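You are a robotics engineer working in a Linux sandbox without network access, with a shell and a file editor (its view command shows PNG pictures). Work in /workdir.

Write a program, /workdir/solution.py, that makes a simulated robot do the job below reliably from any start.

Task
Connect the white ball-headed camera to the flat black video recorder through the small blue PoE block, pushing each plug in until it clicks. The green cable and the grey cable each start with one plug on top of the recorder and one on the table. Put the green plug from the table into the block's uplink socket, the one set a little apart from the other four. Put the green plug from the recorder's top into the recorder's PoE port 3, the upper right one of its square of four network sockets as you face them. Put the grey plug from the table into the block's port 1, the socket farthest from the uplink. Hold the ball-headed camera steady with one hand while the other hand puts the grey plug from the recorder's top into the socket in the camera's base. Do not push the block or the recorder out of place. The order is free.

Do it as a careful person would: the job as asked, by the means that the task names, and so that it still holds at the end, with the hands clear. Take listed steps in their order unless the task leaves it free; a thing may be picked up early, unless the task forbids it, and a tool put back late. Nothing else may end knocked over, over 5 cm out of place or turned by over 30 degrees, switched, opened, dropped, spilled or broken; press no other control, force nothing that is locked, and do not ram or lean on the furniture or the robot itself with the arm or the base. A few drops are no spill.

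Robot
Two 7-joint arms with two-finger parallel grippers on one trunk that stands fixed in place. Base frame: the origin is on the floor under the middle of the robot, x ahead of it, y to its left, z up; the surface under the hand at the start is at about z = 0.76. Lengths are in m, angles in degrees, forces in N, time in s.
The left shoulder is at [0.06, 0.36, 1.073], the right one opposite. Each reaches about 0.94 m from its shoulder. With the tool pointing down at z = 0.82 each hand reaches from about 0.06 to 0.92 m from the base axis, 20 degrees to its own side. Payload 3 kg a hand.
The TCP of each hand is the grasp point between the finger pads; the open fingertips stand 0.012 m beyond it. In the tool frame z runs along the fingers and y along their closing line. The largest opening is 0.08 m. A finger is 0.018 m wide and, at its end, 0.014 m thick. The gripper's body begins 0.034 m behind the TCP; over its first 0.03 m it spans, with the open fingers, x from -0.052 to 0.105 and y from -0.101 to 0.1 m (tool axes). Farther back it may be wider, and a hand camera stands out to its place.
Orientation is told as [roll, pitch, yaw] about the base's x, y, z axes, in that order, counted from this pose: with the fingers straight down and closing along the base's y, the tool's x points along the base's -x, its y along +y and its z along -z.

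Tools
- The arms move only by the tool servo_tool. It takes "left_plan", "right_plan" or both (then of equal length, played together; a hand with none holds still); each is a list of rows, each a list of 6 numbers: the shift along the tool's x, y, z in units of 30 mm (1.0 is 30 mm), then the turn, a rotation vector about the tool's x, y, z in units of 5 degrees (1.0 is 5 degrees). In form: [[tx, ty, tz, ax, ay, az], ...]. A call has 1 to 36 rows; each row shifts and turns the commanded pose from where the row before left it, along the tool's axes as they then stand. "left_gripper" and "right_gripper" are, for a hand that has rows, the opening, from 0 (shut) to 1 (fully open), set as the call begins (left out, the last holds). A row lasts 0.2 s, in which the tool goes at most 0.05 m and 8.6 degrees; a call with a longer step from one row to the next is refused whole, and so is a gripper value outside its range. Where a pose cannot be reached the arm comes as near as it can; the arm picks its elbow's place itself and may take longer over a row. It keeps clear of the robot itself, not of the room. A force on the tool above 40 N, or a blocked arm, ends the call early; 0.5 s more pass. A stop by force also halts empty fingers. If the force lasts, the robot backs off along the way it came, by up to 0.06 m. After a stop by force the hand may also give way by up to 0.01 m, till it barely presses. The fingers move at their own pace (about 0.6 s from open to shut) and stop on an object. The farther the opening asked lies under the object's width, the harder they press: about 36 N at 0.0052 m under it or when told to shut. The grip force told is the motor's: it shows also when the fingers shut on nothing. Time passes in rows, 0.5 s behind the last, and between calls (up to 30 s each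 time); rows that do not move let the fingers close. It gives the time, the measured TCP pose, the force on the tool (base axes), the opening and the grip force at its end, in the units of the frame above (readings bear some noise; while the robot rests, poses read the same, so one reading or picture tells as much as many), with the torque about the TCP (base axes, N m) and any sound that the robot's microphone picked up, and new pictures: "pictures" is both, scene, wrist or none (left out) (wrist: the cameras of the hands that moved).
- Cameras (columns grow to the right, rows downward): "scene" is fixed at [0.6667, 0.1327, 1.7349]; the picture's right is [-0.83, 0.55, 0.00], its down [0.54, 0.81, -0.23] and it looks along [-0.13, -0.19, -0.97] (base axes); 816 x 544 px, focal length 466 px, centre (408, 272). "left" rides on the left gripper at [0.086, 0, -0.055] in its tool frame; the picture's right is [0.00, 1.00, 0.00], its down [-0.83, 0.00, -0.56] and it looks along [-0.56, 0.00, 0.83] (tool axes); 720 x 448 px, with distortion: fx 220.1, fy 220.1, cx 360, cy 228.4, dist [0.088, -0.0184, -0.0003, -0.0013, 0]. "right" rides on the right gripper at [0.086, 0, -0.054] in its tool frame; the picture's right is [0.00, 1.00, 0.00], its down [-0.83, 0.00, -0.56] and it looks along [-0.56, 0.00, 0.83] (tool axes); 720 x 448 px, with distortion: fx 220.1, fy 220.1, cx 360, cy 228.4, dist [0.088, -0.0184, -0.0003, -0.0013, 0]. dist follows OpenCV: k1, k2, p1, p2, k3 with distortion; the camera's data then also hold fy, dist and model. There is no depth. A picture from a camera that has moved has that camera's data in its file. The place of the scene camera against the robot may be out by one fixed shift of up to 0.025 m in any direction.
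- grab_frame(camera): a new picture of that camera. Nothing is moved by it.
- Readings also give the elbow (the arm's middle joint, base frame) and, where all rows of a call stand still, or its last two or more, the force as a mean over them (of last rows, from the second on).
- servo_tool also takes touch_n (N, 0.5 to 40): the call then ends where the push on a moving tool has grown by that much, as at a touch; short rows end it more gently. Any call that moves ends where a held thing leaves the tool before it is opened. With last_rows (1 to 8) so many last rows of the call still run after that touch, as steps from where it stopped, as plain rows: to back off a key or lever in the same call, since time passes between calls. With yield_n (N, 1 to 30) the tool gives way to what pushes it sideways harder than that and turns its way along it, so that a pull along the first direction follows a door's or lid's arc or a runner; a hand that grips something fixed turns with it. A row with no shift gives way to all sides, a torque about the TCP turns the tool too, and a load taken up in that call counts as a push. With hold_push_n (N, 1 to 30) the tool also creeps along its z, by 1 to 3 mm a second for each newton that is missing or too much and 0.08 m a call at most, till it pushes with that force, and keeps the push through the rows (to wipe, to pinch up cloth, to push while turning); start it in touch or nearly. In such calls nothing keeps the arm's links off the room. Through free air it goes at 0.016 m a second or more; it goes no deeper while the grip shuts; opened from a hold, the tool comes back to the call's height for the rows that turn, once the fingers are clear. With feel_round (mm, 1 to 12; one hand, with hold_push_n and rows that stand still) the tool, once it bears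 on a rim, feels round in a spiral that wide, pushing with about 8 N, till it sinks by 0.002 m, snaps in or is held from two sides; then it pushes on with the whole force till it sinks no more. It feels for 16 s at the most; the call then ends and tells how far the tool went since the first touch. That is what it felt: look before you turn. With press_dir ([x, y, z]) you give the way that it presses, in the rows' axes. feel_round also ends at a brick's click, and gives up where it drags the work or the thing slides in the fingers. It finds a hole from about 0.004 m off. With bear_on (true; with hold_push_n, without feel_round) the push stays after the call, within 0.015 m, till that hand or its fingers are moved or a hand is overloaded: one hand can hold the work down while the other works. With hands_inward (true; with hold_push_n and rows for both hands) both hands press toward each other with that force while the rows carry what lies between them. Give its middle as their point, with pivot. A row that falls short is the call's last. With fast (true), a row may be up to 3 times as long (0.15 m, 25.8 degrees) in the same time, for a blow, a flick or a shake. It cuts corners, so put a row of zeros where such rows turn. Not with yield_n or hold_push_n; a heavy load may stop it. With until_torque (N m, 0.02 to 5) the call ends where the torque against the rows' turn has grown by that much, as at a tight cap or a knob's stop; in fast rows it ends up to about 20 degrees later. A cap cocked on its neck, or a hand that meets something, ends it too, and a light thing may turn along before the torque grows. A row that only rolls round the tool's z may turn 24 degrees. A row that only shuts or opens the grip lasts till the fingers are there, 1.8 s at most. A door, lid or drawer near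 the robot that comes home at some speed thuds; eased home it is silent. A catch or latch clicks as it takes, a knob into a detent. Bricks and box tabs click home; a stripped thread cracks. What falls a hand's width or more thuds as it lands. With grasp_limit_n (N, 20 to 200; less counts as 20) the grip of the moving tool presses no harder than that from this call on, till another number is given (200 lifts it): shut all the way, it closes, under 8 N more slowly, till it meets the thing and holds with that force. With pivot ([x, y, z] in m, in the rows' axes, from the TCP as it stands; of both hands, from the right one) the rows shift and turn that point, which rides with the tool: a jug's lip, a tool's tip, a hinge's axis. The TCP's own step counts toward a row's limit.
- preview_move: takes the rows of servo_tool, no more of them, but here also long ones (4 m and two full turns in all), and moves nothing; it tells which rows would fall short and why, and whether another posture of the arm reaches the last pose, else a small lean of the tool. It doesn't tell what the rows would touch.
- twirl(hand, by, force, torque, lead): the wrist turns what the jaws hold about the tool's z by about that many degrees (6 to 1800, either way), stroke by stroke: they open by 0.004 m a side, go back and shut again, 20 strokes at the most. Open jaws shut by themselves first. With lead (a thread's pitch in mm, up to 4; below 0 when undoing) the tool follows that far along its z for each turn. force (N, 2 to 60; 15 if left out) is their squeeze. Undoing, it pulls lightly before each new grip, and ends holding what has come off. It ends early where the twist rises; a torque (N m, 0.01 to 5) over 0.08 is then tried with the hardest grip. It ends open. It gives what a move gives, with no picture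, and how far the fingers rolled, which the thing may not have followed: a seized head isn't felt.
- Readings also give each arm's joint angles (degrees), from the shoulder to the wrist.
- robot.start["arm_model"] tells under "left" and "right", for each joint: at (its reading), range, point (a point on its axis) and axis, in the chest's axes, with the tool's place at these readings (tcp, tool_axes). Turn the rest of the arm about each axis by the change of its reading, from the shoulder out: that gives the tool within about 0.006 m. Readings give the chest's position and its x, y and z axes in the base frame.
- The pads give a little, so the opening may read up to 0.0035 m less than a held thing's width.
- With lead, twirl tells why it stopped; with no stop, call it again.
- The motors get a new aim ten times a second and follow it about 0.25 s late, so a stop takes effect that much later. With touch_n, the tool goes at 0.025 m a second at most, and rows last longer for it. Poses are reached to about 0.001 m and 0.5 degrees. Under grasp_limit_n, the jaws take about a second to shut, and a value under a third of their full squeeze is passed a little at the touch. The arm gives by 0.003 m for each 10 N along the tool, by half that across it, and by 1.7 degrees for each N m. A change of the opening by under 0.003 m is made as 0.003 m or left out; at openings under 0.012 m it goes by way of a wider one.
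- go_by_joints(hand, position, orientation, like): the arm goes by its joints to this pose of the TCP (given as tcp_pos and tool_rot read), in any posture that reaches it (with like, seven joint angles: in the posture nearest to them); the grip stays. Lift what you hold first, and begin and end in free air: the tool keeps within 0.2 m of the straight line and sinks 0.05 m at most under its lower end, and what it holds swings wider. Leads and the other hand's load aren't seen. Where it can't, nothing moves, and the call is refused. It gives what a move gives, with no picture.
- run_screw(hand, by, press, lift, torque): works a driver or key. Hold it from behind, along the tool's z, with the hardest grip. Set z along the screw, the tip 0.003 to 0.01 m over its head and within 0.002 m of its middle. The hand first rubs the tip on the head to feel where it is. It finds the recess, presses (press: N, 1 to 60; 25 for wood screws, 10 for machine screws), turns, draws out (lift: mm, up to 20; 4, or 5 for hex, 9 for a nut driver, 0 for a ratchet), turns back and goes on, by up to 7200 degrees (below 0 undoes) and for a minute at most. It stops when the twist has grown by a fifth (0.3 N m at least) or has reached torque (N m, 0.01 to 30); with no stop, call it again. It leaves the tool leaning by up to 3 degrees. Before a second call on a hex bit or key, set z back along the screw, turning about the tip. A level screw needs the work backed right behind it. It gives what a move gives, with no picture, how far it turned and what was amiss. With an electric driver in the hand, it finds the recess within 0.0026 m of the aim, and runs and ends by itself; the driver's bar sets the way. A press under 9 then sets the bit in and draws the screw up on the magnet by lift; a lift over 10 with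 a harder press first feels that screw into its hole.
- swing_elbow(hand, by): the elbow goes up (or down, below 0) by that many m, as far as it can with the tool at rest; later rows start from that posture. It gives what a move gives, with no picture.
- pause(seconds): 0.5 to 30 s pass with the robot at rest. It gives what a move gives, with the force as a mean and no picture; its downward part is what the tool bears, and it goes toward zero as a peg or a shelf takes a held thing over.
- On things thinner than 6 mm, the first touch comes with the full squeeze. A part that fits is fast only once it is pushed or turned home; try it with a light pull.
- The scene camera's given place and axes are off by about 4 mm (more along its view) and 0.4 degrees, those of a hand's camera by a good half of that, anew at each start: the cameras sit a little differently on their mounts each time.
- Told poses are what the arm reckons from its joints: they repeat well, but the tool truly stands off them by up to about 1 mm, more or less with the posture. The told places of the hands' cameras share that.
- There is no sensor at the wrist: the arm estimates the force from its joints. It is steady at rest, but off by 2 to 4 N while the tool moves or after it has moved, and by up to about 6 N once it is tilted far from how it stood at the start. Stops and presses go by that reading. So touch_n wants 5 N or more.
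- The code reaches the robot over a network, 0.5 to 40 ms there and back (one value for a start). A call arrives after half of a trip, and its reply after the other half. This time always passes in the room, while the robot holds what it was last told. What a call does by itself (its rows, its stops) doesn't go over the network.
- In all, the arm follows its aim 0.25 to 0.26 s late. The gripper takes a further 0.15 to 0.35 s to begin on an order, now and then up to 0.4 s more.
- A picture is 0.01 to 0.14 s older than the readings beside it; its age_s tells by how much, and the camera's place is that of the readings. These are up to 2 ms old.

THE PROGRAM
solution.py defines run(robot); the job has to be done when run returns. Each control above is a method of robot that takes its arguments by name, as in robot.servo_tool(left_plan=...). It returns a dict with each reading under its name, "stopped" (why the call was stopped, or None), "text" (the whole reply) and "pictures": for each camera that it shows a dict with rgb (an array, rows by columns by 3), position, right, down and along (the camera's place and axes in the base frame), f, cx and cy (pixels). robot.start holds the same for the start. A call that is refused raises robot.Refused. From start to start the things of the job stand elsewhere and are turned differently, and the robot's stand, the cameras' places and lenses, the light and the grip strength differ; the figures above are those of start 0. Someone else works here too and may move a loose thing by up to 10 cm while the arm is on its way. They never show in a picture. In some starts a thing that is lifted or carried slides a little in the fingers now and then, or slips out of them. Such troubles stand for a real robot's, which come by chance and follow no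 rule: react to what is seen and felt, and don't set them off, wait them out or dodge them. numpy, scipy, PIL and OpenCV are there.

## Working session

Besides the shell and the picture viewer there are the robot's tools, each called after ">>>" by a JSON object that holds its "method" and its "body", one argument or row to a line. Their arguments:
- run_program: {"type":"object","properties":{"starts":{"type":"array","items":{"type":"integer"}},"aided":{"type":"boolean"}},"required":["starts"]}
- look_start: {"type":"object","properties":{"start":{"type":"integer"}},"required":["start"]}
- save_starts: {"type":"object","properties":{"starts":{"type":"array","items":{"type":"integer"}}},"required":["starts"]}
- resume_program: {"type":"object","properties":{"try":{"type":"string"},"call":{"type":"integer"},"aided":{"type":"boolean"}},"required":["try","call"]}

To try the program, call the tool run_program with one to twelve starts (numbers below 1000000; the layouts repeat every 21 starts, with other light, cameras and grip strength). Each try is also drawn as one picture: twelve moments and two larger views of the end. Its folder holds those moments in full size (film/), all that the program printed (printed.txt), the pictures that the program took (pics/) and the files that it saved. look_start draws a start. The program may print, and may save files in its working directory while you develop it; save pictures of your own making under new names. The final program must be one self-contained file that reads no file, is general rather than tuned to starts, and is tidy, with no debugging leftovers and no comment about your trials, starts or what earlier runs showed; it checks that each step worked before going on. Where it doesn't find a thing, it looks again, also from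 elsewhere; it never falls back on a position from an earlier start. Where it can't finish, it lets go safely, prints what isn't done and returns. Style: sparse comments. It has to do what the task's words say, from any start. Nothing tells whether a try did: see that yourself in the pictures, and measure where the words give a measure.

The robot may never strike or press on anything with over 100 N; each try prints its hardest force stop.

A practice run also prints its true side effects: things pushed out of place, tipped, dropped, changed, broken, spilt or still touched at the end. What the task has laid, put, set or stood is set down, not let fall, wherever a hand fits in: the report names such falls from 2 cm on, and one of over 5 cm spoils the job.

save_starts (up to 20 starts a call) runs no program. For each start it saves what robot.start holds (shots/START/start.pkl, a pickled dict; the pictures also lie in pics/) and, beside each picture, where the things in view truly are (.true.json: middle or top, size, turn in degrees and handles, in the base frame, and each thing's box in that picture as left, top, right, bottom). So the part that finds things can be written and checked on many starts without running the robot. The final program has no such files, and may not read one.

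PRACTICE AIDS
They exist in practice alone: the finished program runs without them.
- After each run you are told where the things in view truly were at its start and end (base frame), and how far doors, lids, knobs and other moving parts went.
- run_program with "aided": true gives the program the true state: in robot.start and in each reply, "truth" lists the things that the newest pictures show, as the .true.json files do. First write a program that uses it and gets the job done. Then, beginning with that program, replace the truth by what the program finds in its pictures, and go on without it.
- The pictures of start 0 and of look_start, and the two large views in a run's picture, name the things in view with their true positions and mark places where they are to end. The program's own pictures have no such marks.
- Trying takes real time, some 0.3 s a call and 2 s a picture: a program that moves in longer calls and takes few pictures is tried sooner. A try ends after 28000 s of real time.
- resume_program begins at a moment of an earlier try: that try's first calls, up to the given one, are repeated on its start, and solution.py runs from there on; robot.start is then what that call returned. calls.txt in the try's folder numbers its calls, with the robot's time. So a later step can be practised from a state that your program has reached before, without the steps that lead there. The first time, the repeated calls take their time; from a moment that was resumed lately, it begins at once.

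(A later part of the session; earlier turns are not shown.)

View /workdir/view/m0.png

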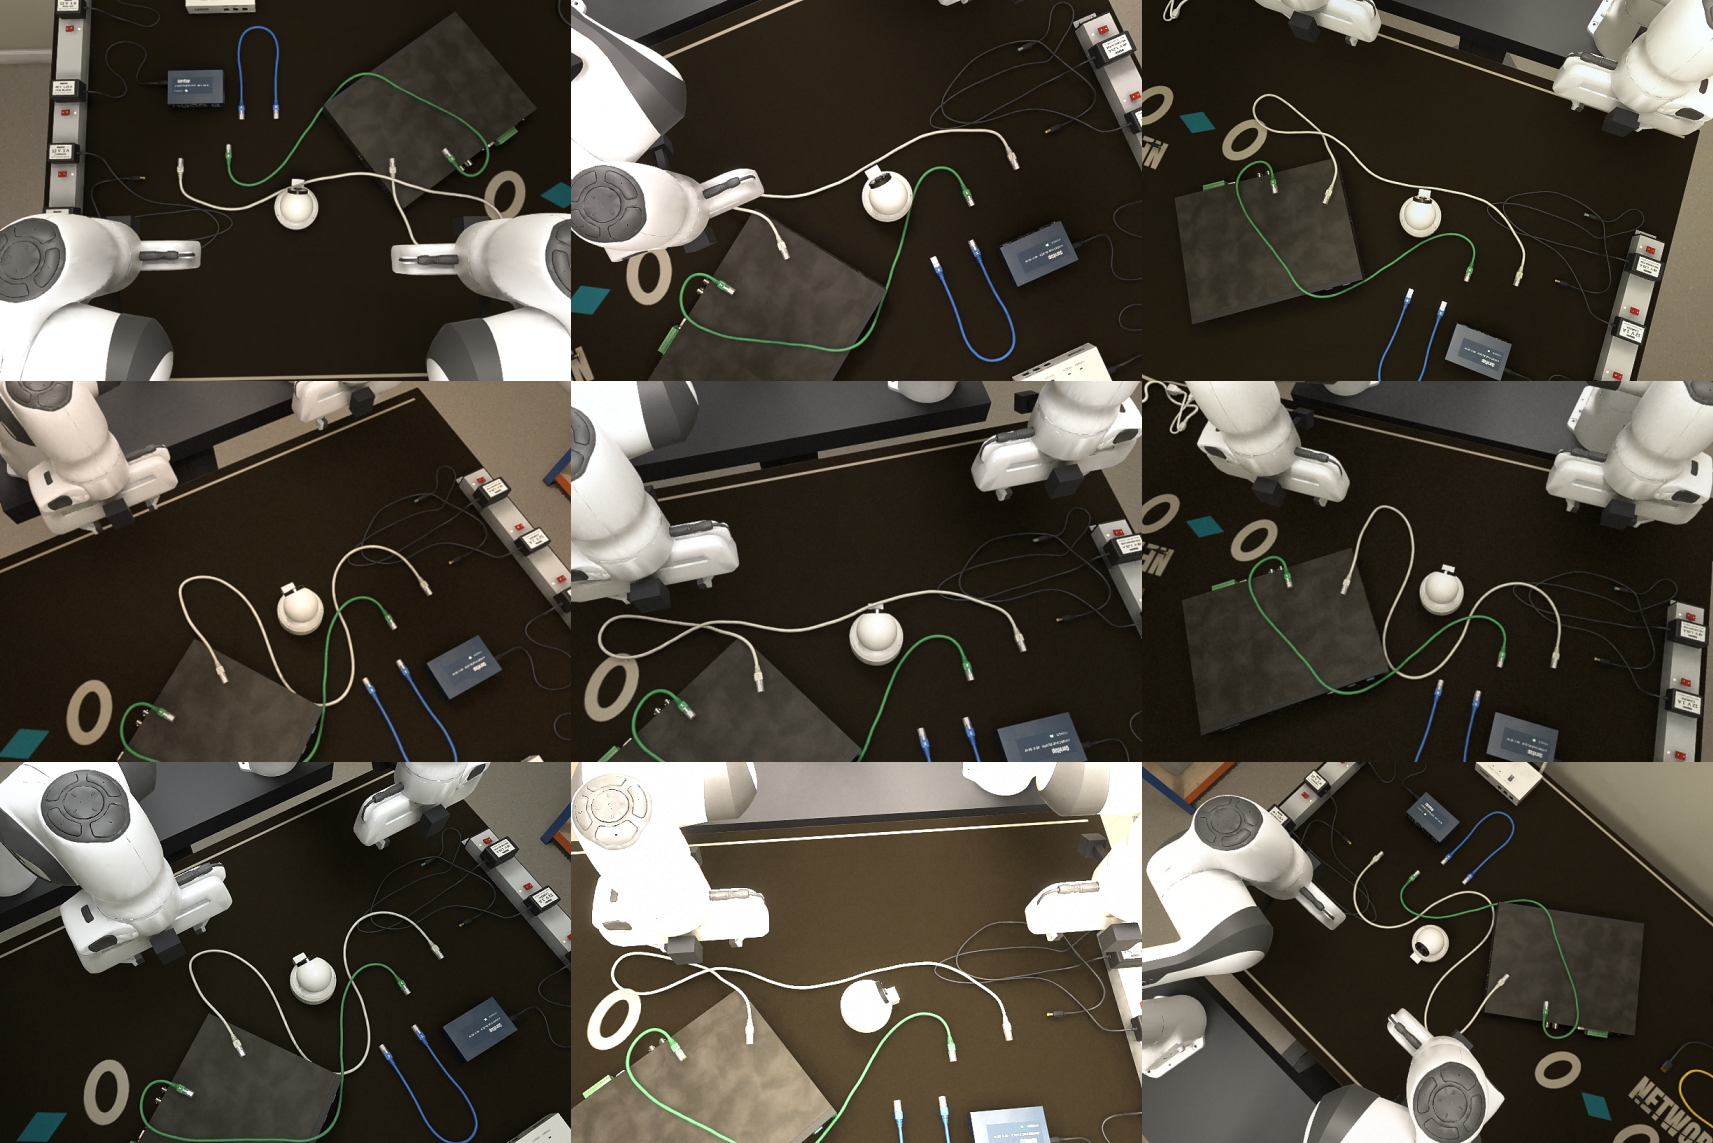

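View /workdir/view/m1.png

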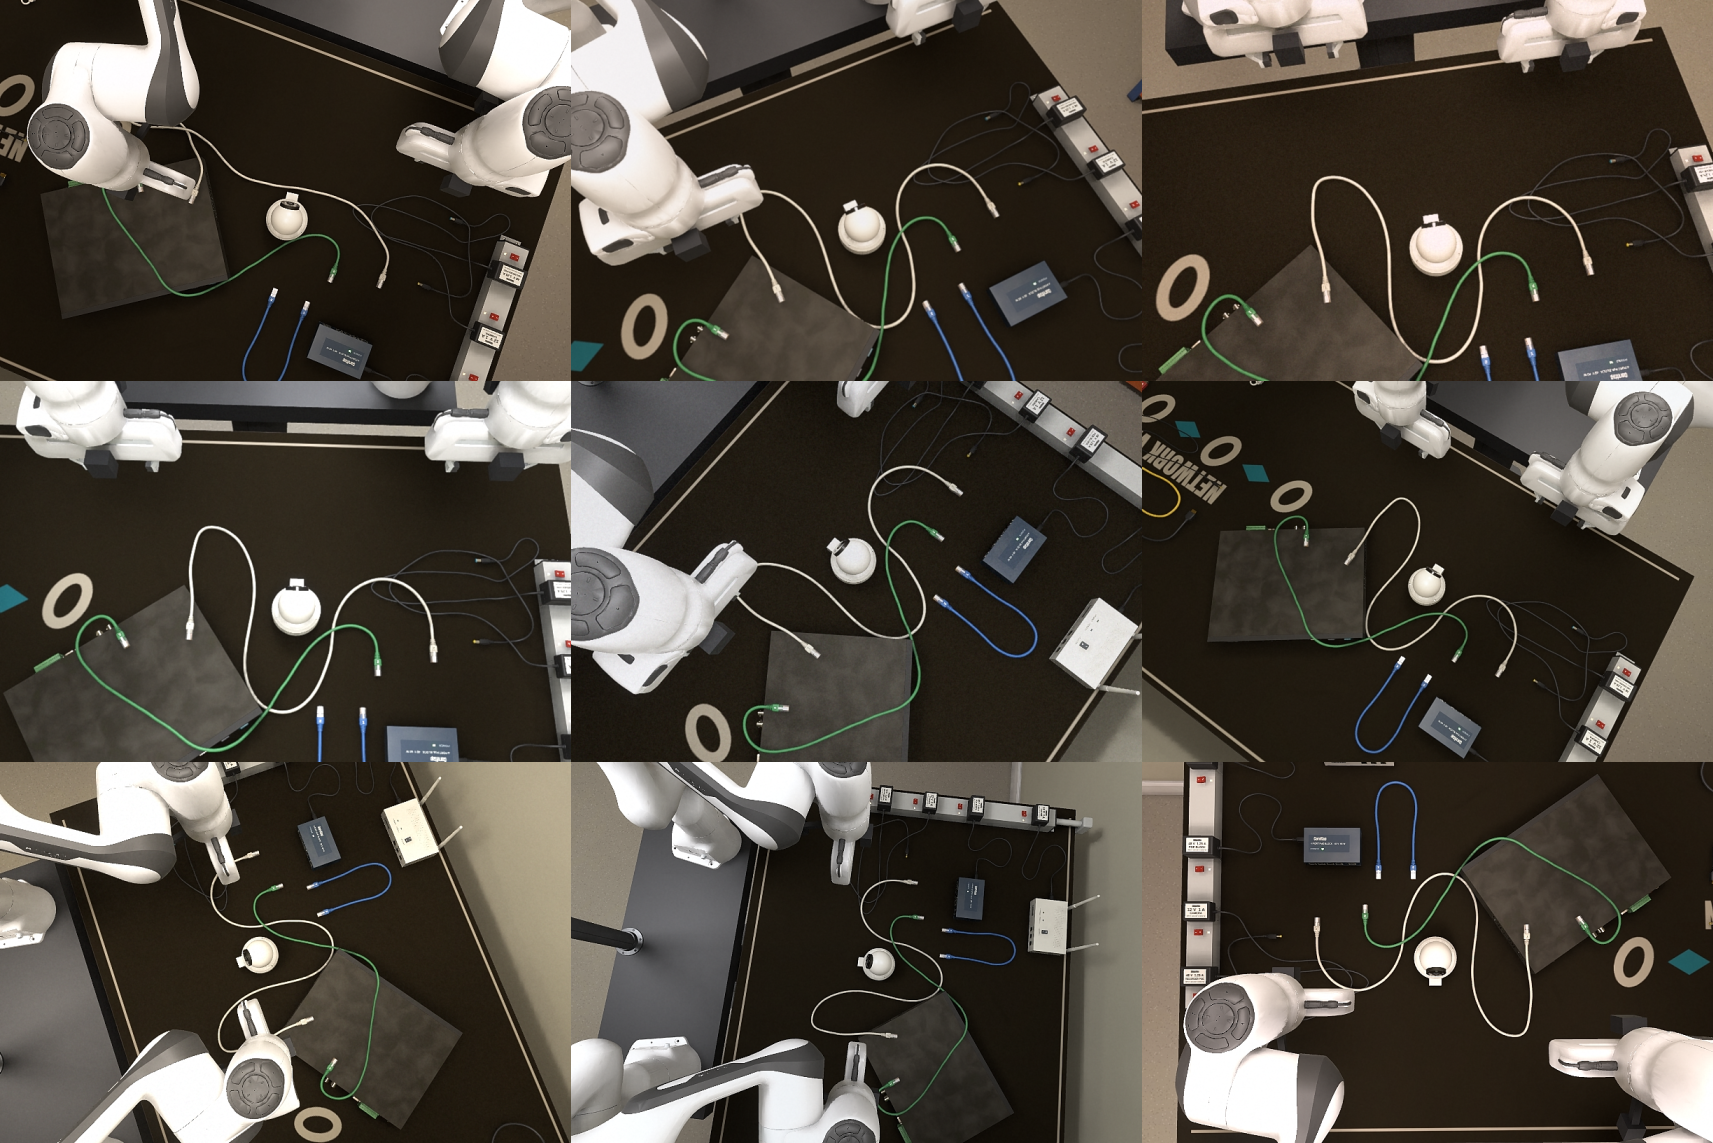

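```bash
cd /workdir; cat > dev/base.py <<'E'
import time
import numpy as np
import cv2
from scipy.spatial.transform import Rotation as Rot

DOWN = np.diag([-1.0, 1.0, -1.0])
EX, EY, EZ = np.eye(3)


def rot(axis, deg):
    return Rot.from_rotvec(np.asarray(axis, float) * np.radians(deg)).as_matrix()


def pose(p, R=None):
    T = np.eye(4)
    T[:3, 3] = p
    if R is not None:
        T[:3, :3] = R
    return T


def tool(p, yaw=0.0, lean=0.0, roll=0.0):
    return pose(p, rot(EZ, yaw) @ rot(EY, -lean) @ rot(EX, roll) @ DOWN)


def rows_between(A, B, step=0.04, turn=8.0, n=None):
    rv = Rot.from_matrix(A[:3, :3].T @ B[:3, :3]).as_rotvec()
    d = B[:3, 3] - A[:3, 3]
    n = n or max(1, int(np.ceil(max(np.linalg.norm(d) / step, np.degrees(np.linalg.norm(rv)) / turn))))
    rows = []
    for i in range(n):
        R = A[:3, :3] @ Rot.from_rotvec(rv * i / n).as_matrix()
        rows.append([float(v) for v in np.r_[R.T @ d / n / 0.03, np.degrees(rv) / n / 5]])
    return rows


class Bot:
    def __init__(self, robot):
        self.robot = robot
        self.last = robot.start
        self.n = 0

    def at(self, h):
        return pose(self.last[h + '_tcp_pos'], Rot.from_euler('xyz', self.last[h + '_tool_rot'], degrees=True).as_matrix() @ DOWN)

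    def go(self, h, *targets, grip=None, step=0.04, turn=8.0, still=1, **kw):
        A = self.at(h)
        rows = []
        for B in targets:
            rows += rows_between(A, B, step, turn)
            A = B
        rows += [[0.0] * 6] * still
        if grip is not None:
            kw[h + '_gripper'] = grip
        while rows:
            self.last = self.robot.servo_tool(**{h + '_plan': rows[:36]}, **kw)
            rows = rows[36:]
            if self.last['stopped']:
                break
        r = self.last
        print('go', h, 't', r['t'], 'want', np.round(A[:3, 3], 4), 'got', r[h + '_tcp_pos'], r[h + '_tool_rot'], 'F', r[h + '_force'], 'w', r[h + '_width'], r['stopped'])
        return r

    def snap(self, cam, name):
        import pickle
        r = self.robot.grab_frame(camera=cam)
        pickle.dump((r, self.last), open(name + '.pkl', 'wb'))
        return r


def truth(r):
    return {t['name']: t for t in r.get('truth', [])}
E
cat > dev/e1.py <<'E'
def run(robot):
    b = Bot(robot)
    print(robot.start.keys())
    print(str(robot.start['truth'])[:300])
    t0 = time.time()
    r = b.go('left', tool([0.72, 0.18, 0.85]))
    print(r['text']); print(r.keys())
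    r = b.snap('left', 'a1'); print(r['text']); print(r.keys())
    b.go('left', tool([0.712, 0.18, 0.80]))
    b.snap('left', 'a2')
    b.go('left', tool([0.80, 0.254, 0.83]), tool([0.79, 0.254, 0.79]))
    b.snap('left', 'a3')
    b.go('left', tool([0.72, 0.254, 0.83]), tool([0.682, 0.29, 0.80]))
    b.snap('left', 'a4')
    b.go('left', tool([0.6, 0.3, 0.95]))
    b.go('right', tool([0.66, -0.18, 0.85]))
    b.snap('right', 'a5')
    b.go('right', tool([0.685, -0.311, 0.85], 35))
    b.snap('right', 'a6')
    b.go('right', tool([0.58, -0.276, 0.86], 35), tool([0.58, -0.276, 0.80], 35))
    b.snap('right', 'a7')
    b.go('right', tool([0.58, -0.276, 0.88], 35), tool([0.48, 0.02, 0.88]), tool([0.48, 0.02, 0.80]))
    b.snap('right', 'a8')
    b.go('right', tool([0.48, 0.02, 0.9]), tool([0.6, 0.02, 0.9]))
    b.snap('right', 'a9')
    b.go('right', tool([0.55, -0.1, 0.95]))
    b.go('left', tool([0.55, 0.2, 0.95], -90, 45))
    b.snap('left', 'a10')
    print('real', time.time() - t0)
E
cat dev/base.py dev/e1.py > solution.py
```

```text
(no output)
```

>>> {"method": "run_program", "body": {
  "starts": [14],
  "aided": true
}}

```text
start 14: the program ran to its end; ended at 25 s after 22 calls; force stops 0; side effects: none; picture: runs/003_start14/film.png
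truly, at the start (base frame, m): second green network plug middle [0.72, 0.18, 0.765], turned -90.0 degrees; poe block uplink port middle [0.843, 0.209, 0.774], turned -90.0 degrees; first green network plug middle [0.692, -0.306, 0.813], turned -55.0 degrees; second grey network plug middle [0.69, 0.29, 0.765], turned -90.0 degrees; first poe block port middle [0.843, 0.299, 0.774], turned -90.0 degrees; turret camera middle [0.61, 0.02, 0.776], turned -90.0 degrees; first grey network plug middle [0.67, -0.18, 0.812], turned -90.0 degrees; turret camera network port middle [0.566, 0.02, 0.771], turned -90.0 degrees; recorder poe adapter lead middle [0.541, 0.367, 0.765]; first grey network plug latch middle [0.683, -0.18, 0.816], turned to -0.0 degrees (shut 0.0, open 8.0); camera adapter lead middle [0.59, 0.373, 0.771]; first green network plug latch middle [0.702, -0.298, 0.818], turned to -0.0 degrees (shut 0.0, open 8.0); turret camera head middle [0.617, 0.02, 0.817], turned to -0.0 degrees (shut 0.0, open 60.0); recorder poe power plug middle [0.5, 0.41, 0.765], turned 180.0 degrees; second grey network plug latch middle [0.704, 0.29, 0.77], turned to -0.0 degrees (shut 0.0, open 8.0); camera power plug middle [0.67, 0.39, 0.765], turned 180.0 degrees
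truly, at the end (base frame, m): second green network plug middle [0.72, 0.18, 0.765], turned -90.0 degrees; poe block uplink port middle [0.843, 0.209, 0.774], turned -90.0 degrees; first green network plug middle [0.692, -0.306, 0.813], turned -55.0 degrees; third poe port middle [0.625, -0.244, 0.791], turned -55.0 degrees; second grey network plug middle [0.69, 0.29, 0.765], turned -90.0 degrees; first poe block port middle [0.843, 0.299, 0.774], turned -90.0 degrees; turret camera middle [0.61, 0.02, 0.776], turned -90.0 degrees; first grey network plug middle [0.67, -0.18, 0.812], turned -90.0 degrees; turret camera network port middle [0.566, 0.02, 0.771], turned -90.0 degrees; turret camera head middle [0.617, 0.02, 0.817], turned to -0.0 degrees (shut 0.0, open 60.0); first grey network plug latch middle [0.683, -0.18, 0.816], turned to -0.0 degrees (shut 0.0, open 8.0); grey network cable middle [0.62, 0.0, 0.768]; recorder poe adapter lead middle [0.541, 0.367, 0.765]; camera adapter lead middle [0.59, 0.373, 0.771]; second grey network plug latch middle [0.704, 0.29, 0.77], turned to -0.0 degrees (shut 0.0, open 8.0); second green network plug latch middle [0.733, 0.18, 0.77], turned to -0.0 degrees (shut 0.0, open 8.0)
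truly, parts that move: first grey network plug latch turns from 0 (shut) to 8 (open) degrees: -0 at the start, -0 to -0 on the way, -0 at the end; first green network plug latch turns from 0 (shut) to 8 (open) degrees: -0 at the start, -0 to -0 on the way, -0 at the end; turret camera head turns from 0 (shut) to 60 (open) degrees: -0 at the start, -0 to -0 on the way, -0 at the end; second grey network plug latch turns from 0 (shut) to 8 (open) degrees: -0 at the start, -0 to -0 on the way, -0 at the end; second green network plug latch turns from 0 (shut) to 8 (open) degrees: -0 at the start, -0 to -0 on the way, -0 at the end; first blue network plug latch turns from 0 (shut) to 8 (open) degrees: -0 at the start, -0 to -0 on the way, -0 at the end; second blue network plug latch turns from 0 (shut) to 8 (open) degrees: -0 at the start, -0 to -0 on the way, -0 at the end; second left outlet switch turns from -12 (shut) to 12 (open) degrees: 12 at the start, 12 to 12 on the way, 12 at the end
s: [0.7199, 0.18, 0.8495]
left_tool_rot: [0.0, 0.1, 0.1]
left_force: [-1.0, 1.2, 0.3]
left_moment: [-0.06, -0.11, -0.11]
left_width: 0.08
left_grasp_force: 0.0
left_joint angles: [10.1, 39.4, 6.0, 95.0, -5.3, 45.9, 18.4]
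left_elbow: [0.3178, 0.3052, 1.2649]
right_tcp_pos: [0.5617, -0.2186, 1.1215]
right_tool_rot: [0.0, 0.0, -0.1]
right_force: [-0.1, 1.5, -0.4]
right_moment: [-0.13, -0.01, 0.01]
right_width: 0.08
right_grasp_force: 0.0
right_joint angles: [9.8, -6.5, 5.7, 118.5, 0.7, 67.9, 15.3]
right_elbow: [0.1039, -0.3439, 1.3961]
left joints allow a turn about the tool's z of: [250.0, -130.0]
chest position: [0.0001, 0.0, 1.073]
chest axes: [[1.0, -0.0001, 0.0], [0.0001, 1.0, -0.0001], [0.0, 0.0001, 1.0]]
dict_keys(['stopped', 'text', 't', 'left_tcp_pos', 'left_tool_rot', 'left_force', 'left_moment', 'left_width', 'left_grasp_force', 'left_joint angles', 'left_elbow', 'right_tcp_pos', 'right_tool_rot', 'right_force', 'right_moment', 'right_width', 'right_grasp_force', 'right_joint angles', 'right_elbow', "left joints allow a turn about the tool's z of", 'chest position', 'chest axes', 'truth', 'pictures'])
taken
dict_keys(['stopped', 'text', 'taken', 'truth', 'pictures'])
go left t 3.6 want [0.712 0.18  0.8  ] got [0.7121, 0.1798, 0.8012] [0.0, 0.0, 0.1] F [-0.6, -0.1, -0.8] w 0.08 None
go left t 5.4 want [0.79  0.254 0.79 ] got [0.7906, 0.2536, 0.7898] [0.0, -0.1, 0.0] F [-0.3, 0.1, -0.9] w 0.08 None
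go left t 7.2 want [0.682 0.29  0.8  ] got [0.6819, 0.2903, 0.7994] [0.0, -0.1, 0.1] F [0.2, 0.8, 0.5] w 0.08 None
go left t 9.0 want [0.6  0.3  0.95] got [0.6006, 0.3007, 0.9508] [0.0, 0.1, -0.4] F [0.0, 0.6, 1.0] w 0.08 None
go right t 11.3 want [ 0.66 -0.18  0.85] got [0.6601, -0.1798, 0.8503] [0.0, 0.0, 0.0] F [-1.1, 0.1, -0.3] w 0.08 None
go right t 13.3 want [ 0.685 -0.311  0.85 ] got [0.685, -0.3109, 0.8499] [0.0, 0.0, 35.2] F [-1.2, 0.6, 0.0] w 0.08 None
go right t 15.1 want [ 0.58  -0.276  0.8  ] got [0.5797, -0.2758, 0.8] [0.1, 0.2, 34.6] F [0.0, 0.1, -0.3] w 0.08 None
go right t 18.5 want [0.48 0.02 0.8 ] got [0.4794, 0.0204, 0.8001] [0.0, -0.4, 0.2] F [0.1, 0.5, 0.2] w 0.08 None
go right t 20.5 want [0.6  0.02 0.9 ] got [0.601, 0.0189, 0.899] [0.1, 0.2, 0.1] F [-0.1, 0.4, -0.6] w 0.08 None
go right t 22.1 want [ 0.55 -0.1   0.95] got [0.5491, -0.0992, 0.9506] [0.1, 0.1, 0.1] F [0.3, 1.0, -1.1] w 0.08 None
go left t 25.4 want [0.55 0.2  0.95] got [0.55, 0.2005, 0.9505] [0.5, -45.2, -90.3] F [-1.8, -0.1, -1.1] w 0.08 None
real 42.379613399505615
```

```bash
cd /workdir; ls runs/003_start14 runs/003_start14/pics | head -70; cat runs/003_start14/calls.txt | cut -c1-200 | head -8; python3 - <<'E'
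import pickle,glob,cv2,numpy as np
d=glob.glob('runs/003_start14/**/a1.pkl',recursive=True)[0][:-6]
T={}
ims=[]
for i in range(1,11):
    r,l=pickle.load(open(d+f'a{i}.pkl','rb'))
    for t in r['truth']: T[t['name']]=t
    p=list(r['pictures'].values())[0]
    ims.append(p['rgb'][:,:,::-1])
for t in T.values(): print({k:v for k,v in t.items() if k!='box'})
cv2.imwrite('view/a.png',np.vstack([np.hstack(ims[0:2]),np.hstack(ims[2:4]),np.hstack(ims[4:6])]))
cv2.imwrite('view/b.png',np.vstack([np.hstack(ims[6:8]),np.hstack(ims[8:10])]))
E
```

```text
runs/003_start14:
a1.pkl
a10.pkl
a2.pkl
a3.pkl
a4.pkl
a5.pkl
a6.pkl
a7.pkl
a8.pkl
a9.pkl
calls.txt
film
film.png
pics
printed.txt
solution.py

runs/003_start14/pics:
000_left.json
000_left.png
000_right.json
000_right.png
000_scene.json
000_scene.png
002_left.json
002_left.png
004_left.json
004_left.png
007_left.json
007_left.png
009_left.json
009_left.png
013_right.json
013_right.png
015_right.json
015_right.png
017_right.json
017_right.png
020_right.json
020_right.png
022_right.json
022_right.png
026_left.json
026_left.png
1 2.4 s servo_tool
2 2.4 s grab_frame
3 3.6 s servo_tool
4 3.6 s grab_frame
5 5.4 s servo_tool
6 5.4 s grab_frame
7 7.2 s servo_tool
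8 7.2 s grab_frame
{'name': 'second green network plug', 'centre': [0.72, 0.18, 0.765], 'size': [0.013, 0.01, 0.045], 'yaw': -90.0, 'tilt': 91, 'foot_top_z': [0.76, 0.771]}
{'name': 'poe block uplink port', 'centre': [0.843, 0.209, 0.774], 'size': [0.016, 0.013, 0.015], 'yaw': -90.0, 'tilt': 90, 'foot_top_z': [0.768, 0.781]}
{'name': 'first green network plug', 'centre': [0.692, -0.306, 0.813], 'size': [0.013, 0.01, 0.045], 'yaw': -55.0, 'tilt': 94, 'foot_top_z': [0.806, 0.819]}
{'name': 'second grey network plug', 'centre': [0.69, 0.29, 0.765], 'size': [0.013, 0.01, 0.045], 'yaw': -90.0, 'tilt': 89, 'foot_top_z': [0.759, 0.77]}
{'name': 'first poe block port', 'centre': [0.843, 0.299, 0.774], 'size': [0.016, 0.013, 0.015], 'yaw': -90.0, 'tilt': 90, 'foot_top_z': [0.768, 0.781]}
{'name': 'turret camera', 'centre': [0.61, 0.02, 0.776], 'size': [0.09, 0.104, 0.033], 'yaw': -90.0, 'tilt': 0, 'foot_top_z': [0.76, 0.793]}
{'name': 'first grey network plug', 'centre': [0.67, -0.18, 0.812], 'size': [0.013, 0.01, 0.045], 'yaw': -90.0, 'tilt': 89, 'foot_top_z': [0.806, 0.817]}
{'name': 'second green network plug latch', 'centre': [0.733, 0.18, 0.77], 'handles': [[0.725, 0.18, 0.772]], 'moves': 'turns', 'axis': [0.0, -1.0, 0.02], 'pivot': [0.741, 0.18, 0.769], 'now': -0.0, 'shut_open': [0.0, 8.0]}
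{'name': 'first blue network plug latch', 'centre': [0.811, 0.15, 0.77], 'handles': [[0.82, 0.15, 0.772]], 'moves': 'turns', 'axis': [0.0, 1.0, 0.0], 'pivot': [0.804, 0.15, 0.768], 'now': -0.0, 'shut_open': [0.0, 8.0]}
{'name': 'second grey network plug latch', 'centre': [0.704, 0.29, 0.77], 'handles': [[0.695, 0.29, 0.772]], 'moves': 'turns', 'axis': [0.0, -1.0, 0.0], 'pivot': [0.712, 0.29, 0.768], 'now': -0.0, 'shut_open': [0.0, 8.0]}
{'name': 'first blue network plug', 'centre': [0.825, 0.15, 0.765], 'size': [0.013, 0.01, 0.045], 'yaw': 90.0, 'tilt': 90, 'foot_top_z': [0.76, 0.77]}
{'name': 'second blue network plug latch', 'centre': [0.811, 0.07, 0.77], 'handles': [[0.82, 0.07, 0.772]], 'moves': 'turns', 'axis': [0.0, 1.0, 0.0], 'pivot': [0.804, 0.07, 0.768], 'now': -0.0, 'shut_open': [0.0, 8.0]}
{'name': 'second blue network plug', 'centre': [0.825, 0.07, 0.765], 'size': [0.013, 0.01, 0.045], 'yaw': 90.0, 'tilt': 90, 'foot_top_z': [0.76, 0.77]}
{'name': 'standalone poe block', 'centre': [0.874, 0.252, 0.775], 'size': [0.125, 0.078, 0.03], 'yaw': -90.0, 'tilt': 0, 'foot_top_z': [0.76, 0.79]}
{'name': 'turret camera head', 'centre': [0.617, 0.02, 0.817], 'handles': [[0.62, 0.02, 0.824]], 'moves': 'turns', 'axis': [0.0, 0.0, 1.0], 'pivot': [0.62, 0.02, 0.812], 'now': -0.0, 'shut_open': [0.0, 60.0]}
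{'name': 'grey network cable', 'centre': [0.62, 0.0, 0.768], 'corners': [[0.669, 0.29, 0.765], [0.599, 0.278, 0.769], [0.446, -0.181, 0.763], [0.649, -0.18, 0.812]], 'top_z': 0.812}
{'name': 'poe block power plug', 'centre': [0.89, 0.325, 0.776], 'size': [0.01, 0.01, 0.039], 'yaw': 180.0, 'tilt': 90, 'foot_top_z': [0.771, 0.781]}
{'name': 'camera power plug', 'centre': [0.67, 0.39, 0.765], 'size': [0.01, 0.01, 0.039], 'yaw': 180.0, 'tilt': 93, 'foot_top_z': [0.76, 0.771]}
{'name': 'camera adapter lead', 'centre': [0.59, 0.373, 0.771], 'corners': [[0.72, 0.495, 0.811], [0.509, 0.439, 0.771], [0.483, 0.306, 0.762], [0.576, 0.212, 0.763]], 'top_z': 0.811}
{'name': 'recorder poe adapter lead', 'centre': [0.541, 0.367, 0.765], 'corners': [[0.581, 0.187, 0.762], [0.58, 0.487, 0.811], [0.445, 0.512, 0.762], [0.554, 0.177, 0.762]], 'top_z': 0.811}
{'name': 'first grey network plug latch', 'centre': [0.683, -0.18, 0.816], 'handles': [[0.675, -0.18, 0.819]], 'moves': 'turns', 'axis': [0.0, -1.0, 0.0], 'pivot': [0.691, -0.18, 0.815], 'now': -0.0, 'shut_open': [0.0, 8.0]}
{'name': 'green network cable', 'centre': [0.759, -0.128, 0.79], 'corners': [[0.748, -0.365, 0.81], [0.699, 0.18, 0.765], [0.658, 0.167, 0.764], [0.661, -0.372, 0.807]], 'top_z': 0.812}
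{'name': 'first green network plug latch', 'centre': [0.702, -0.298, 0.818], 'handles': [[0.695, -0.303, 0.82]], 'moves': 'turns', 'axis': [0.57, -0.82, 0.02], 'pivot': [0.709, -0.294, 0.817], 'now': -0.0, 'shut_open': [0.0, 8.0]}
{'name': 'video recorder', 'centre': [0.804, -0.276, 0.783], 'size': [0.375, 0.299, 0.047], 'yaw': -55.0, 'tilt': 0, 'foot_top_z': [0.76, 0.807]}
{'name': 'third poe port', 'centre': [0.625, -0.244, 0.791], 'size': [0.016, 0.013, 0.015], 'yaw': -55.0, 'tilt': 90, 'foot_top_z': [0.785, 0.798]}
{'name': 'alarm input terminal block', 'centre': [0.743, -0.443, 0.791], 'size': [0.05, 0.01, 0.015], 'yaw': -55.0, 'tilt': 90, 'foot_top_z': [0.786, 0.796]}
{'name': 'alarm output terminal block', 'centre': [0.743, -0.443, 0.777], 'size': [0.05, 0.01, 0.015], 'yaw': -55.0, 'tilt': 90, 'foot_top_z': [0.772, 0.782]}
{'name': 'recorder power switch', 'centre': [0.771, -0.471, 0.778], 'handles': [[0.769, -0.473, 0.782]], 'moves': 'turns', 'axis': [-0.57, 0.82, 0.0], 'pivot': [0.772, -0.471, 0.778], 'now': -12.0, 'shut_open': [-12.0, 12.0]}
{'name': 'turret camera network port', 'centre': [0.566, 0.02, 0.771], 'size': [0.016, 0.013, 0.015], 'yaw': -90.0, 'tilt': 90, 'foot_top_z': [0.765, 0.778]}
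{'name': 'recorder poe power plug', 'centre': [0.5, 0.41, 0.765], 'size': [0.01, 0.01, 0.039], 'yaw': 180.0, 'tilt': 90, 'foot_top_z': [0.76, 0.77]}
```

View /workdir/view/a.png

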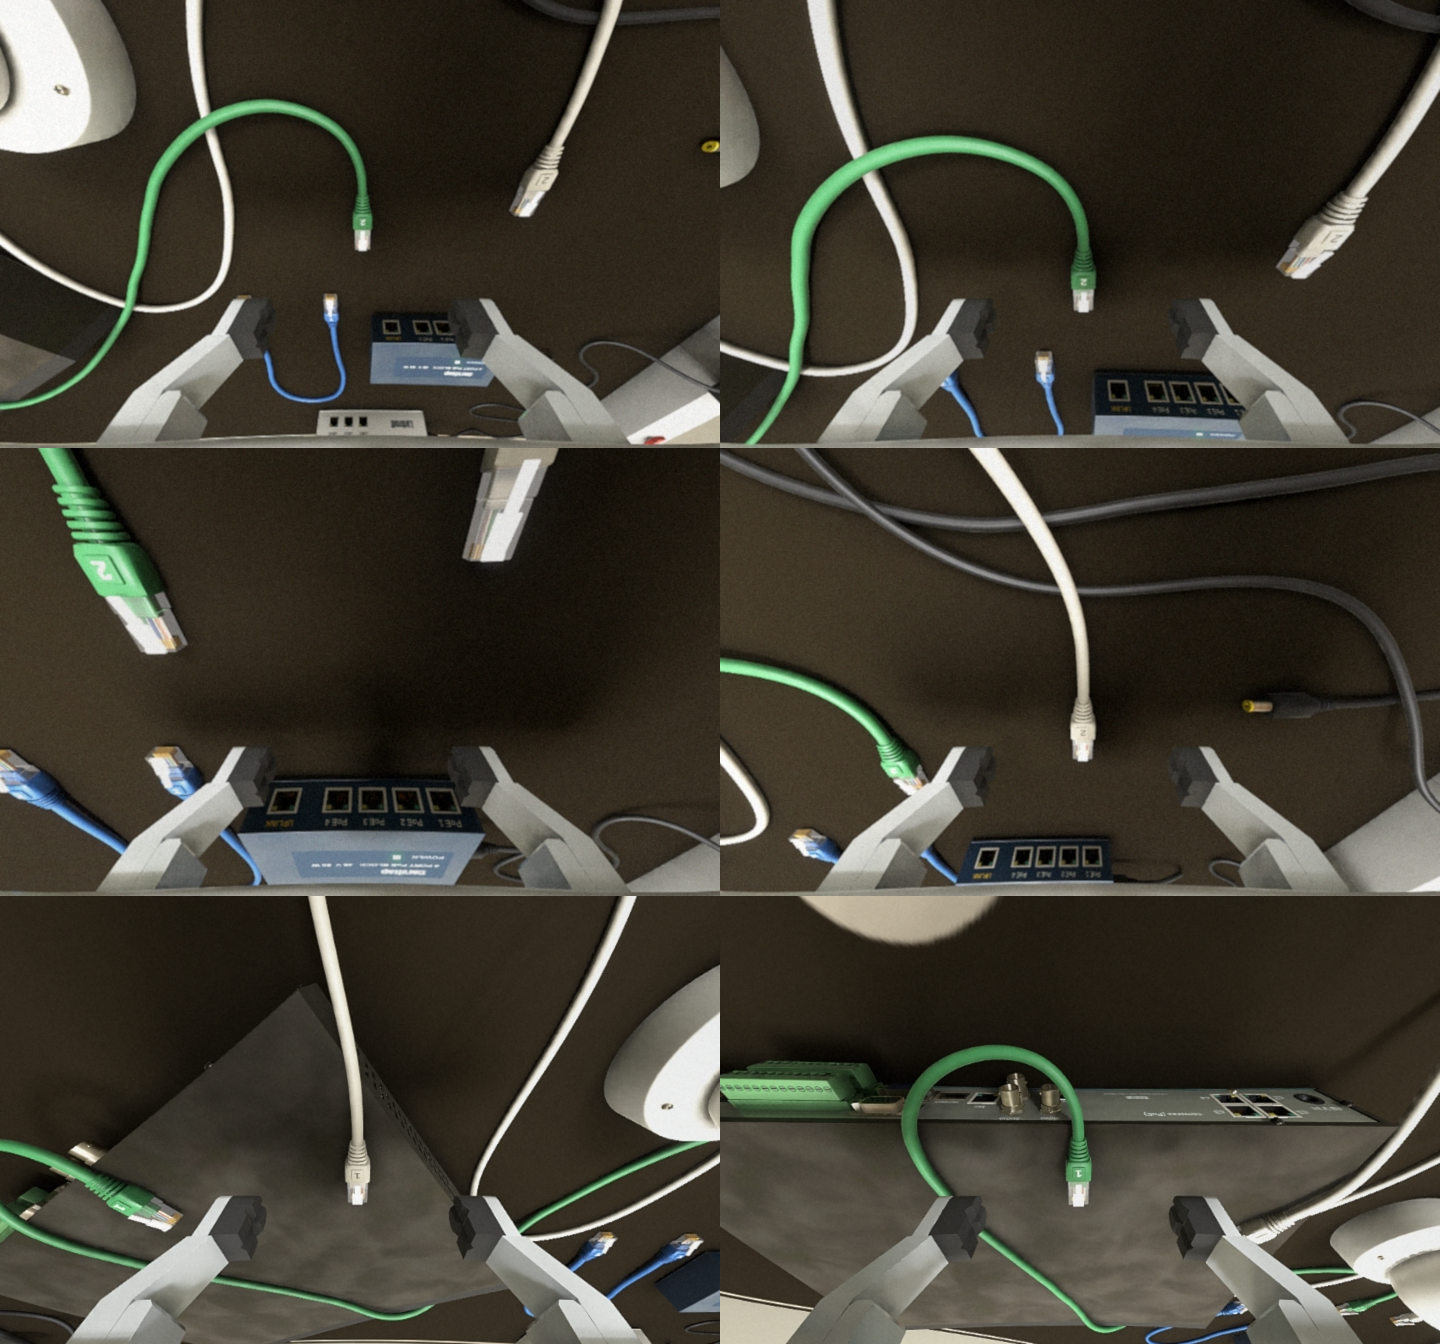

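View /workdir/view/b.png

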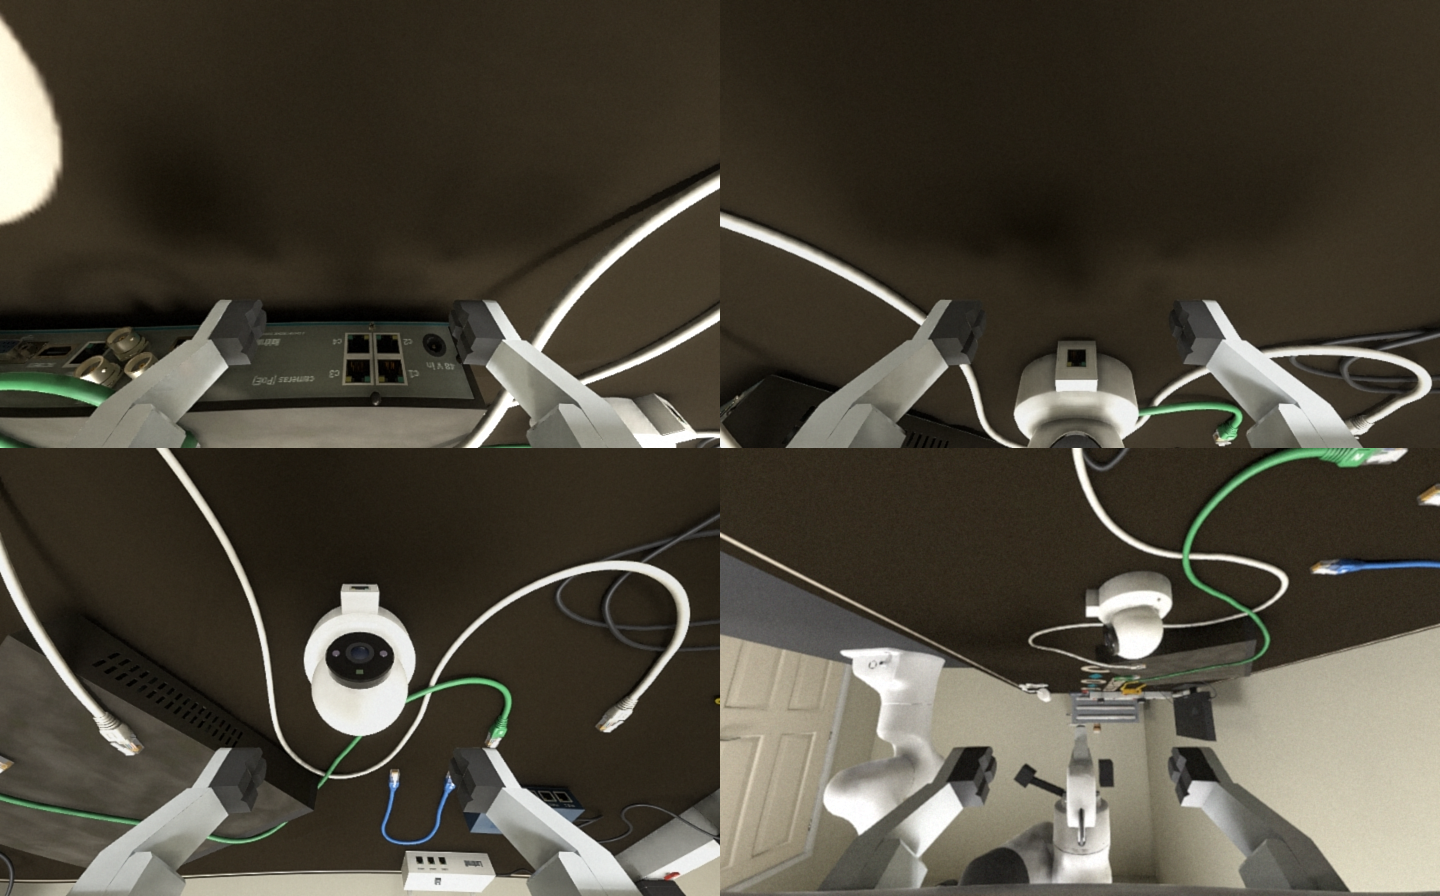

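```bash
cd /workdir; python3 - <<'E'
import pickle,glob,cv2,numpy as np
d='runs/003_start14/'
def crop(i,x,y,w,h,s,g=1.0):
    r,l=pickle.load(open(d+f'a{i}.pkl','rb'))
    im=list(r['pictures'].values())[0]['rgb'][y:y+h,x:x+w,::-1]
    im=(255*(im/255.)**g).astype(np.uint8)
    return cv2.resize(im,None,fx=s,fy=s,interpolation=cv2.INTER_CUBIC)[::-1,::-1]
top=np.hstack([crop(3,240,320,250,80,5,.7),crop(8,330,330,50,80,5)])
mid=np.hstack([crop(7,320,315,100,100,5,.7),crop(10,340,115,125,100,5),crop(10,290,290,75,100,5)])
bot=np.hstack([crop(3,40,40,166,180,3),crop(2,330,230,50,90,6),crop(4,335,235,50,90,6),crop(2,550,185,134,180,3)])
cv2.imwrite('view/a.png',np.vstack([top,mid,bot]))
E
```

```text
(no output)
```

View /workdir/view/a.png

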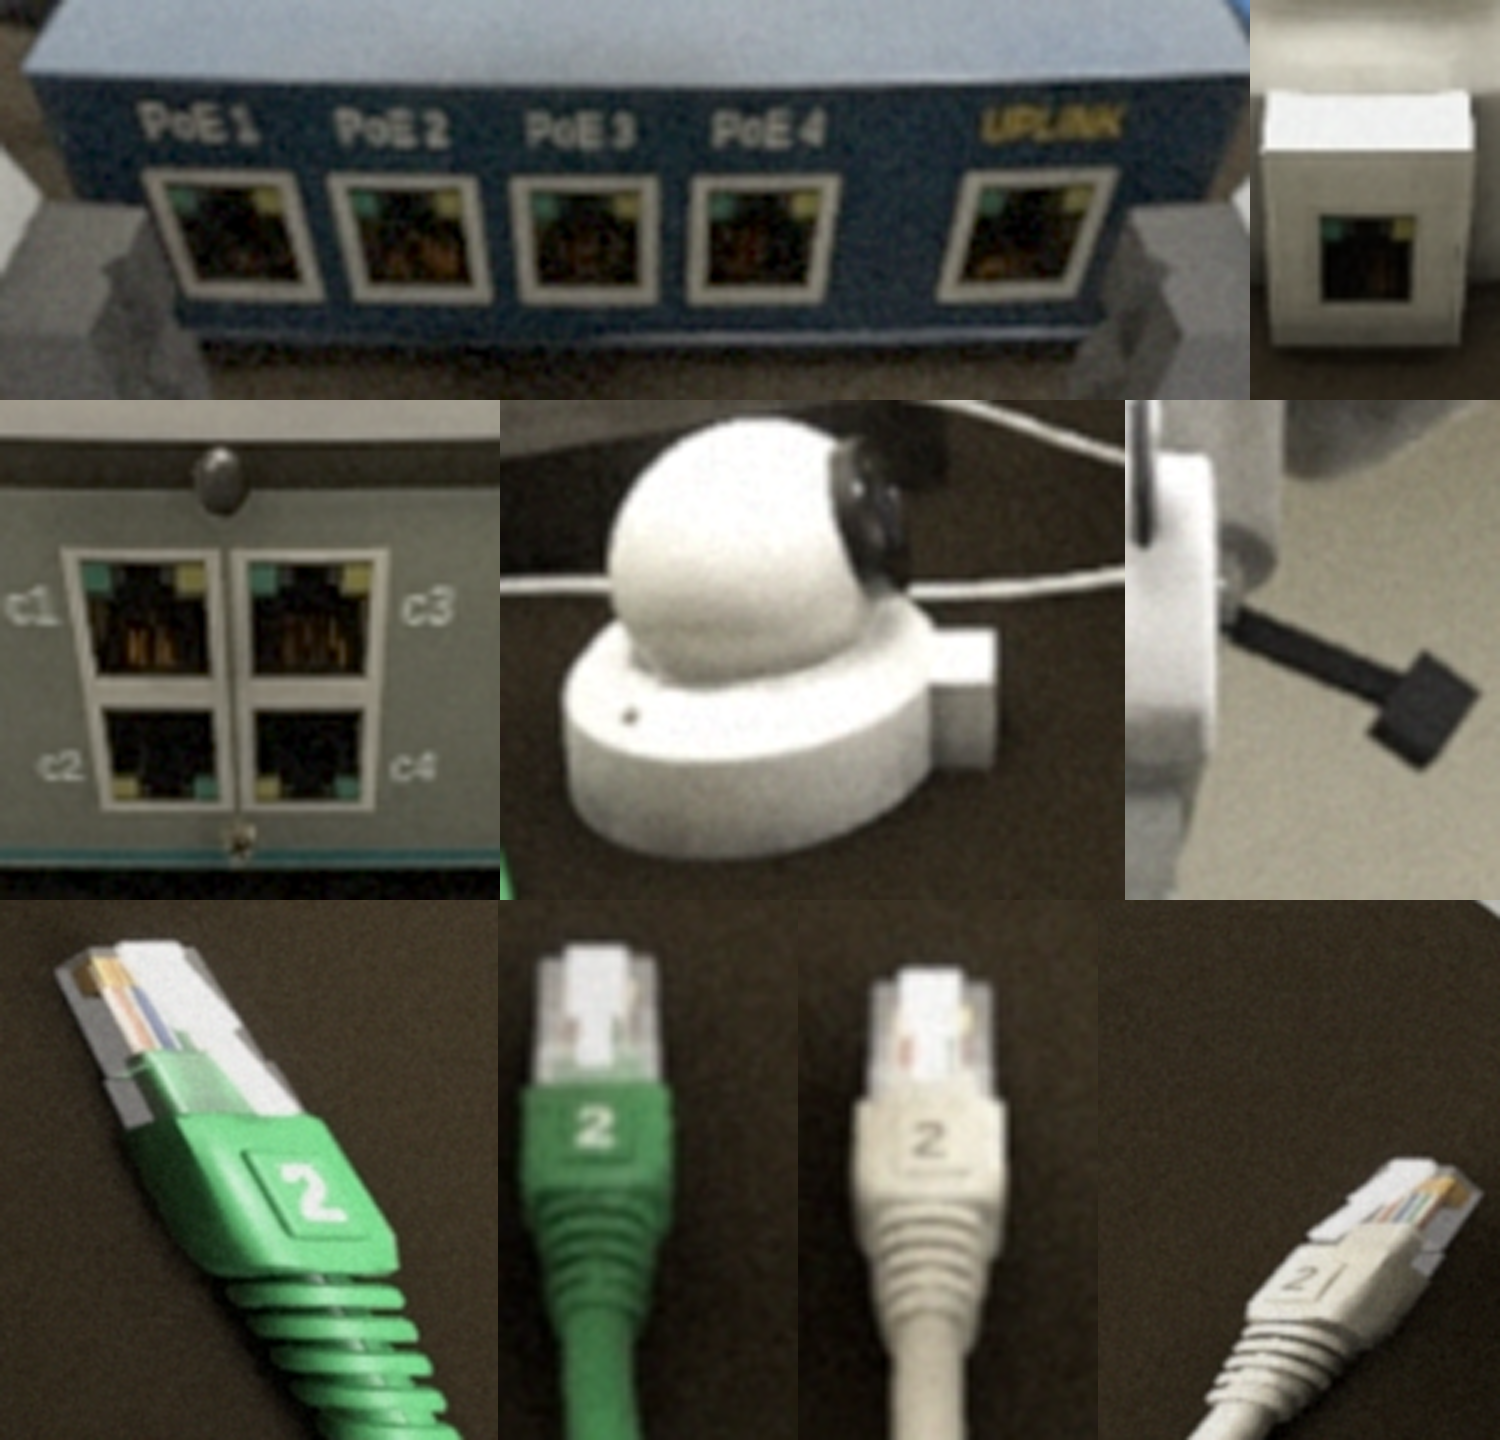

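```bash
cd /workdir; cat > dev/e2.py <<'E'
def show(r, *names):
    T = truth(r)
    for n in names:
        t = T.get(n)
        print('   ', n, t and (t['centre'], t.get('yaw'), t.get('tilt'), t.get('now')))

def run(robot):
    b = Bot(robot)
    T = truth(robot.start)
    c = np.array(T['second green network plug']['centre']); s = np.array(T['poe block uplink port']['centre'])
    g = np.array([c[0] - 0.007, c[1], 0.774])
    b.go('left', tool(g + [0, 0, 0.03]), grip=0.4)
    b.go('left', tool(g), step=0.015, still=2)
    b.snap('left', 'a1')
    b.go('left', grip=0.0, still=4)
    print(b.last['left_grasp_force'])
    show(b.snap('left', 'a2'), 'second green network plug')
    z = 0.7735 + 0.009
    x = s[0] - 0.0075 - 0.0295
    b.go('left', tool(g + [0, 0, 0.02]), tool([x - 0.015, s[1], z]), step=0.02, still=2)
    show(b.snap('left', 'a3'), 'second green network plug')
    b.go('left', tool([x - 0.002, s[1], z]), step=0.02, still=2)
    show(b.snap('left', 'a4'), 'second green network plug')
    for k in range(12):
        r = b.robot.servo_tool(left_plan=[[-0.002 / 0.03, 0, 0, 0, 0, 0], [0] * 6, [0] * 6])
        b.last = r
        print(k, r['left_tcp_pos'], r['left_tool_rot'], r['left_force'], r['left_moment'], r['stopped'], [(k, v) for k, v in r.items() if not k.startswith(('left_', 'right_', 'chest', 'text', 'truth', 'left j'))])
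        if abs(r['left_force'][0]) > 22: break
    print(r['text'])
    show(b.snap('left', 'a5'), 'second green network plug', 'standalone poe block', 'second green network plug latch')
    b.go('left', grip=0.35, still=4)
    b.go('left', tool(b.at('left')[:3, 3] + [0, 0, 0.04]))
    show(b.snap('left', 'a6'), 'second green network plug', 'standalone poe block', 'second green network plug latch')
E
cat dev/base.py dev/e2.py > solution.py
```

```text
(no output)
```

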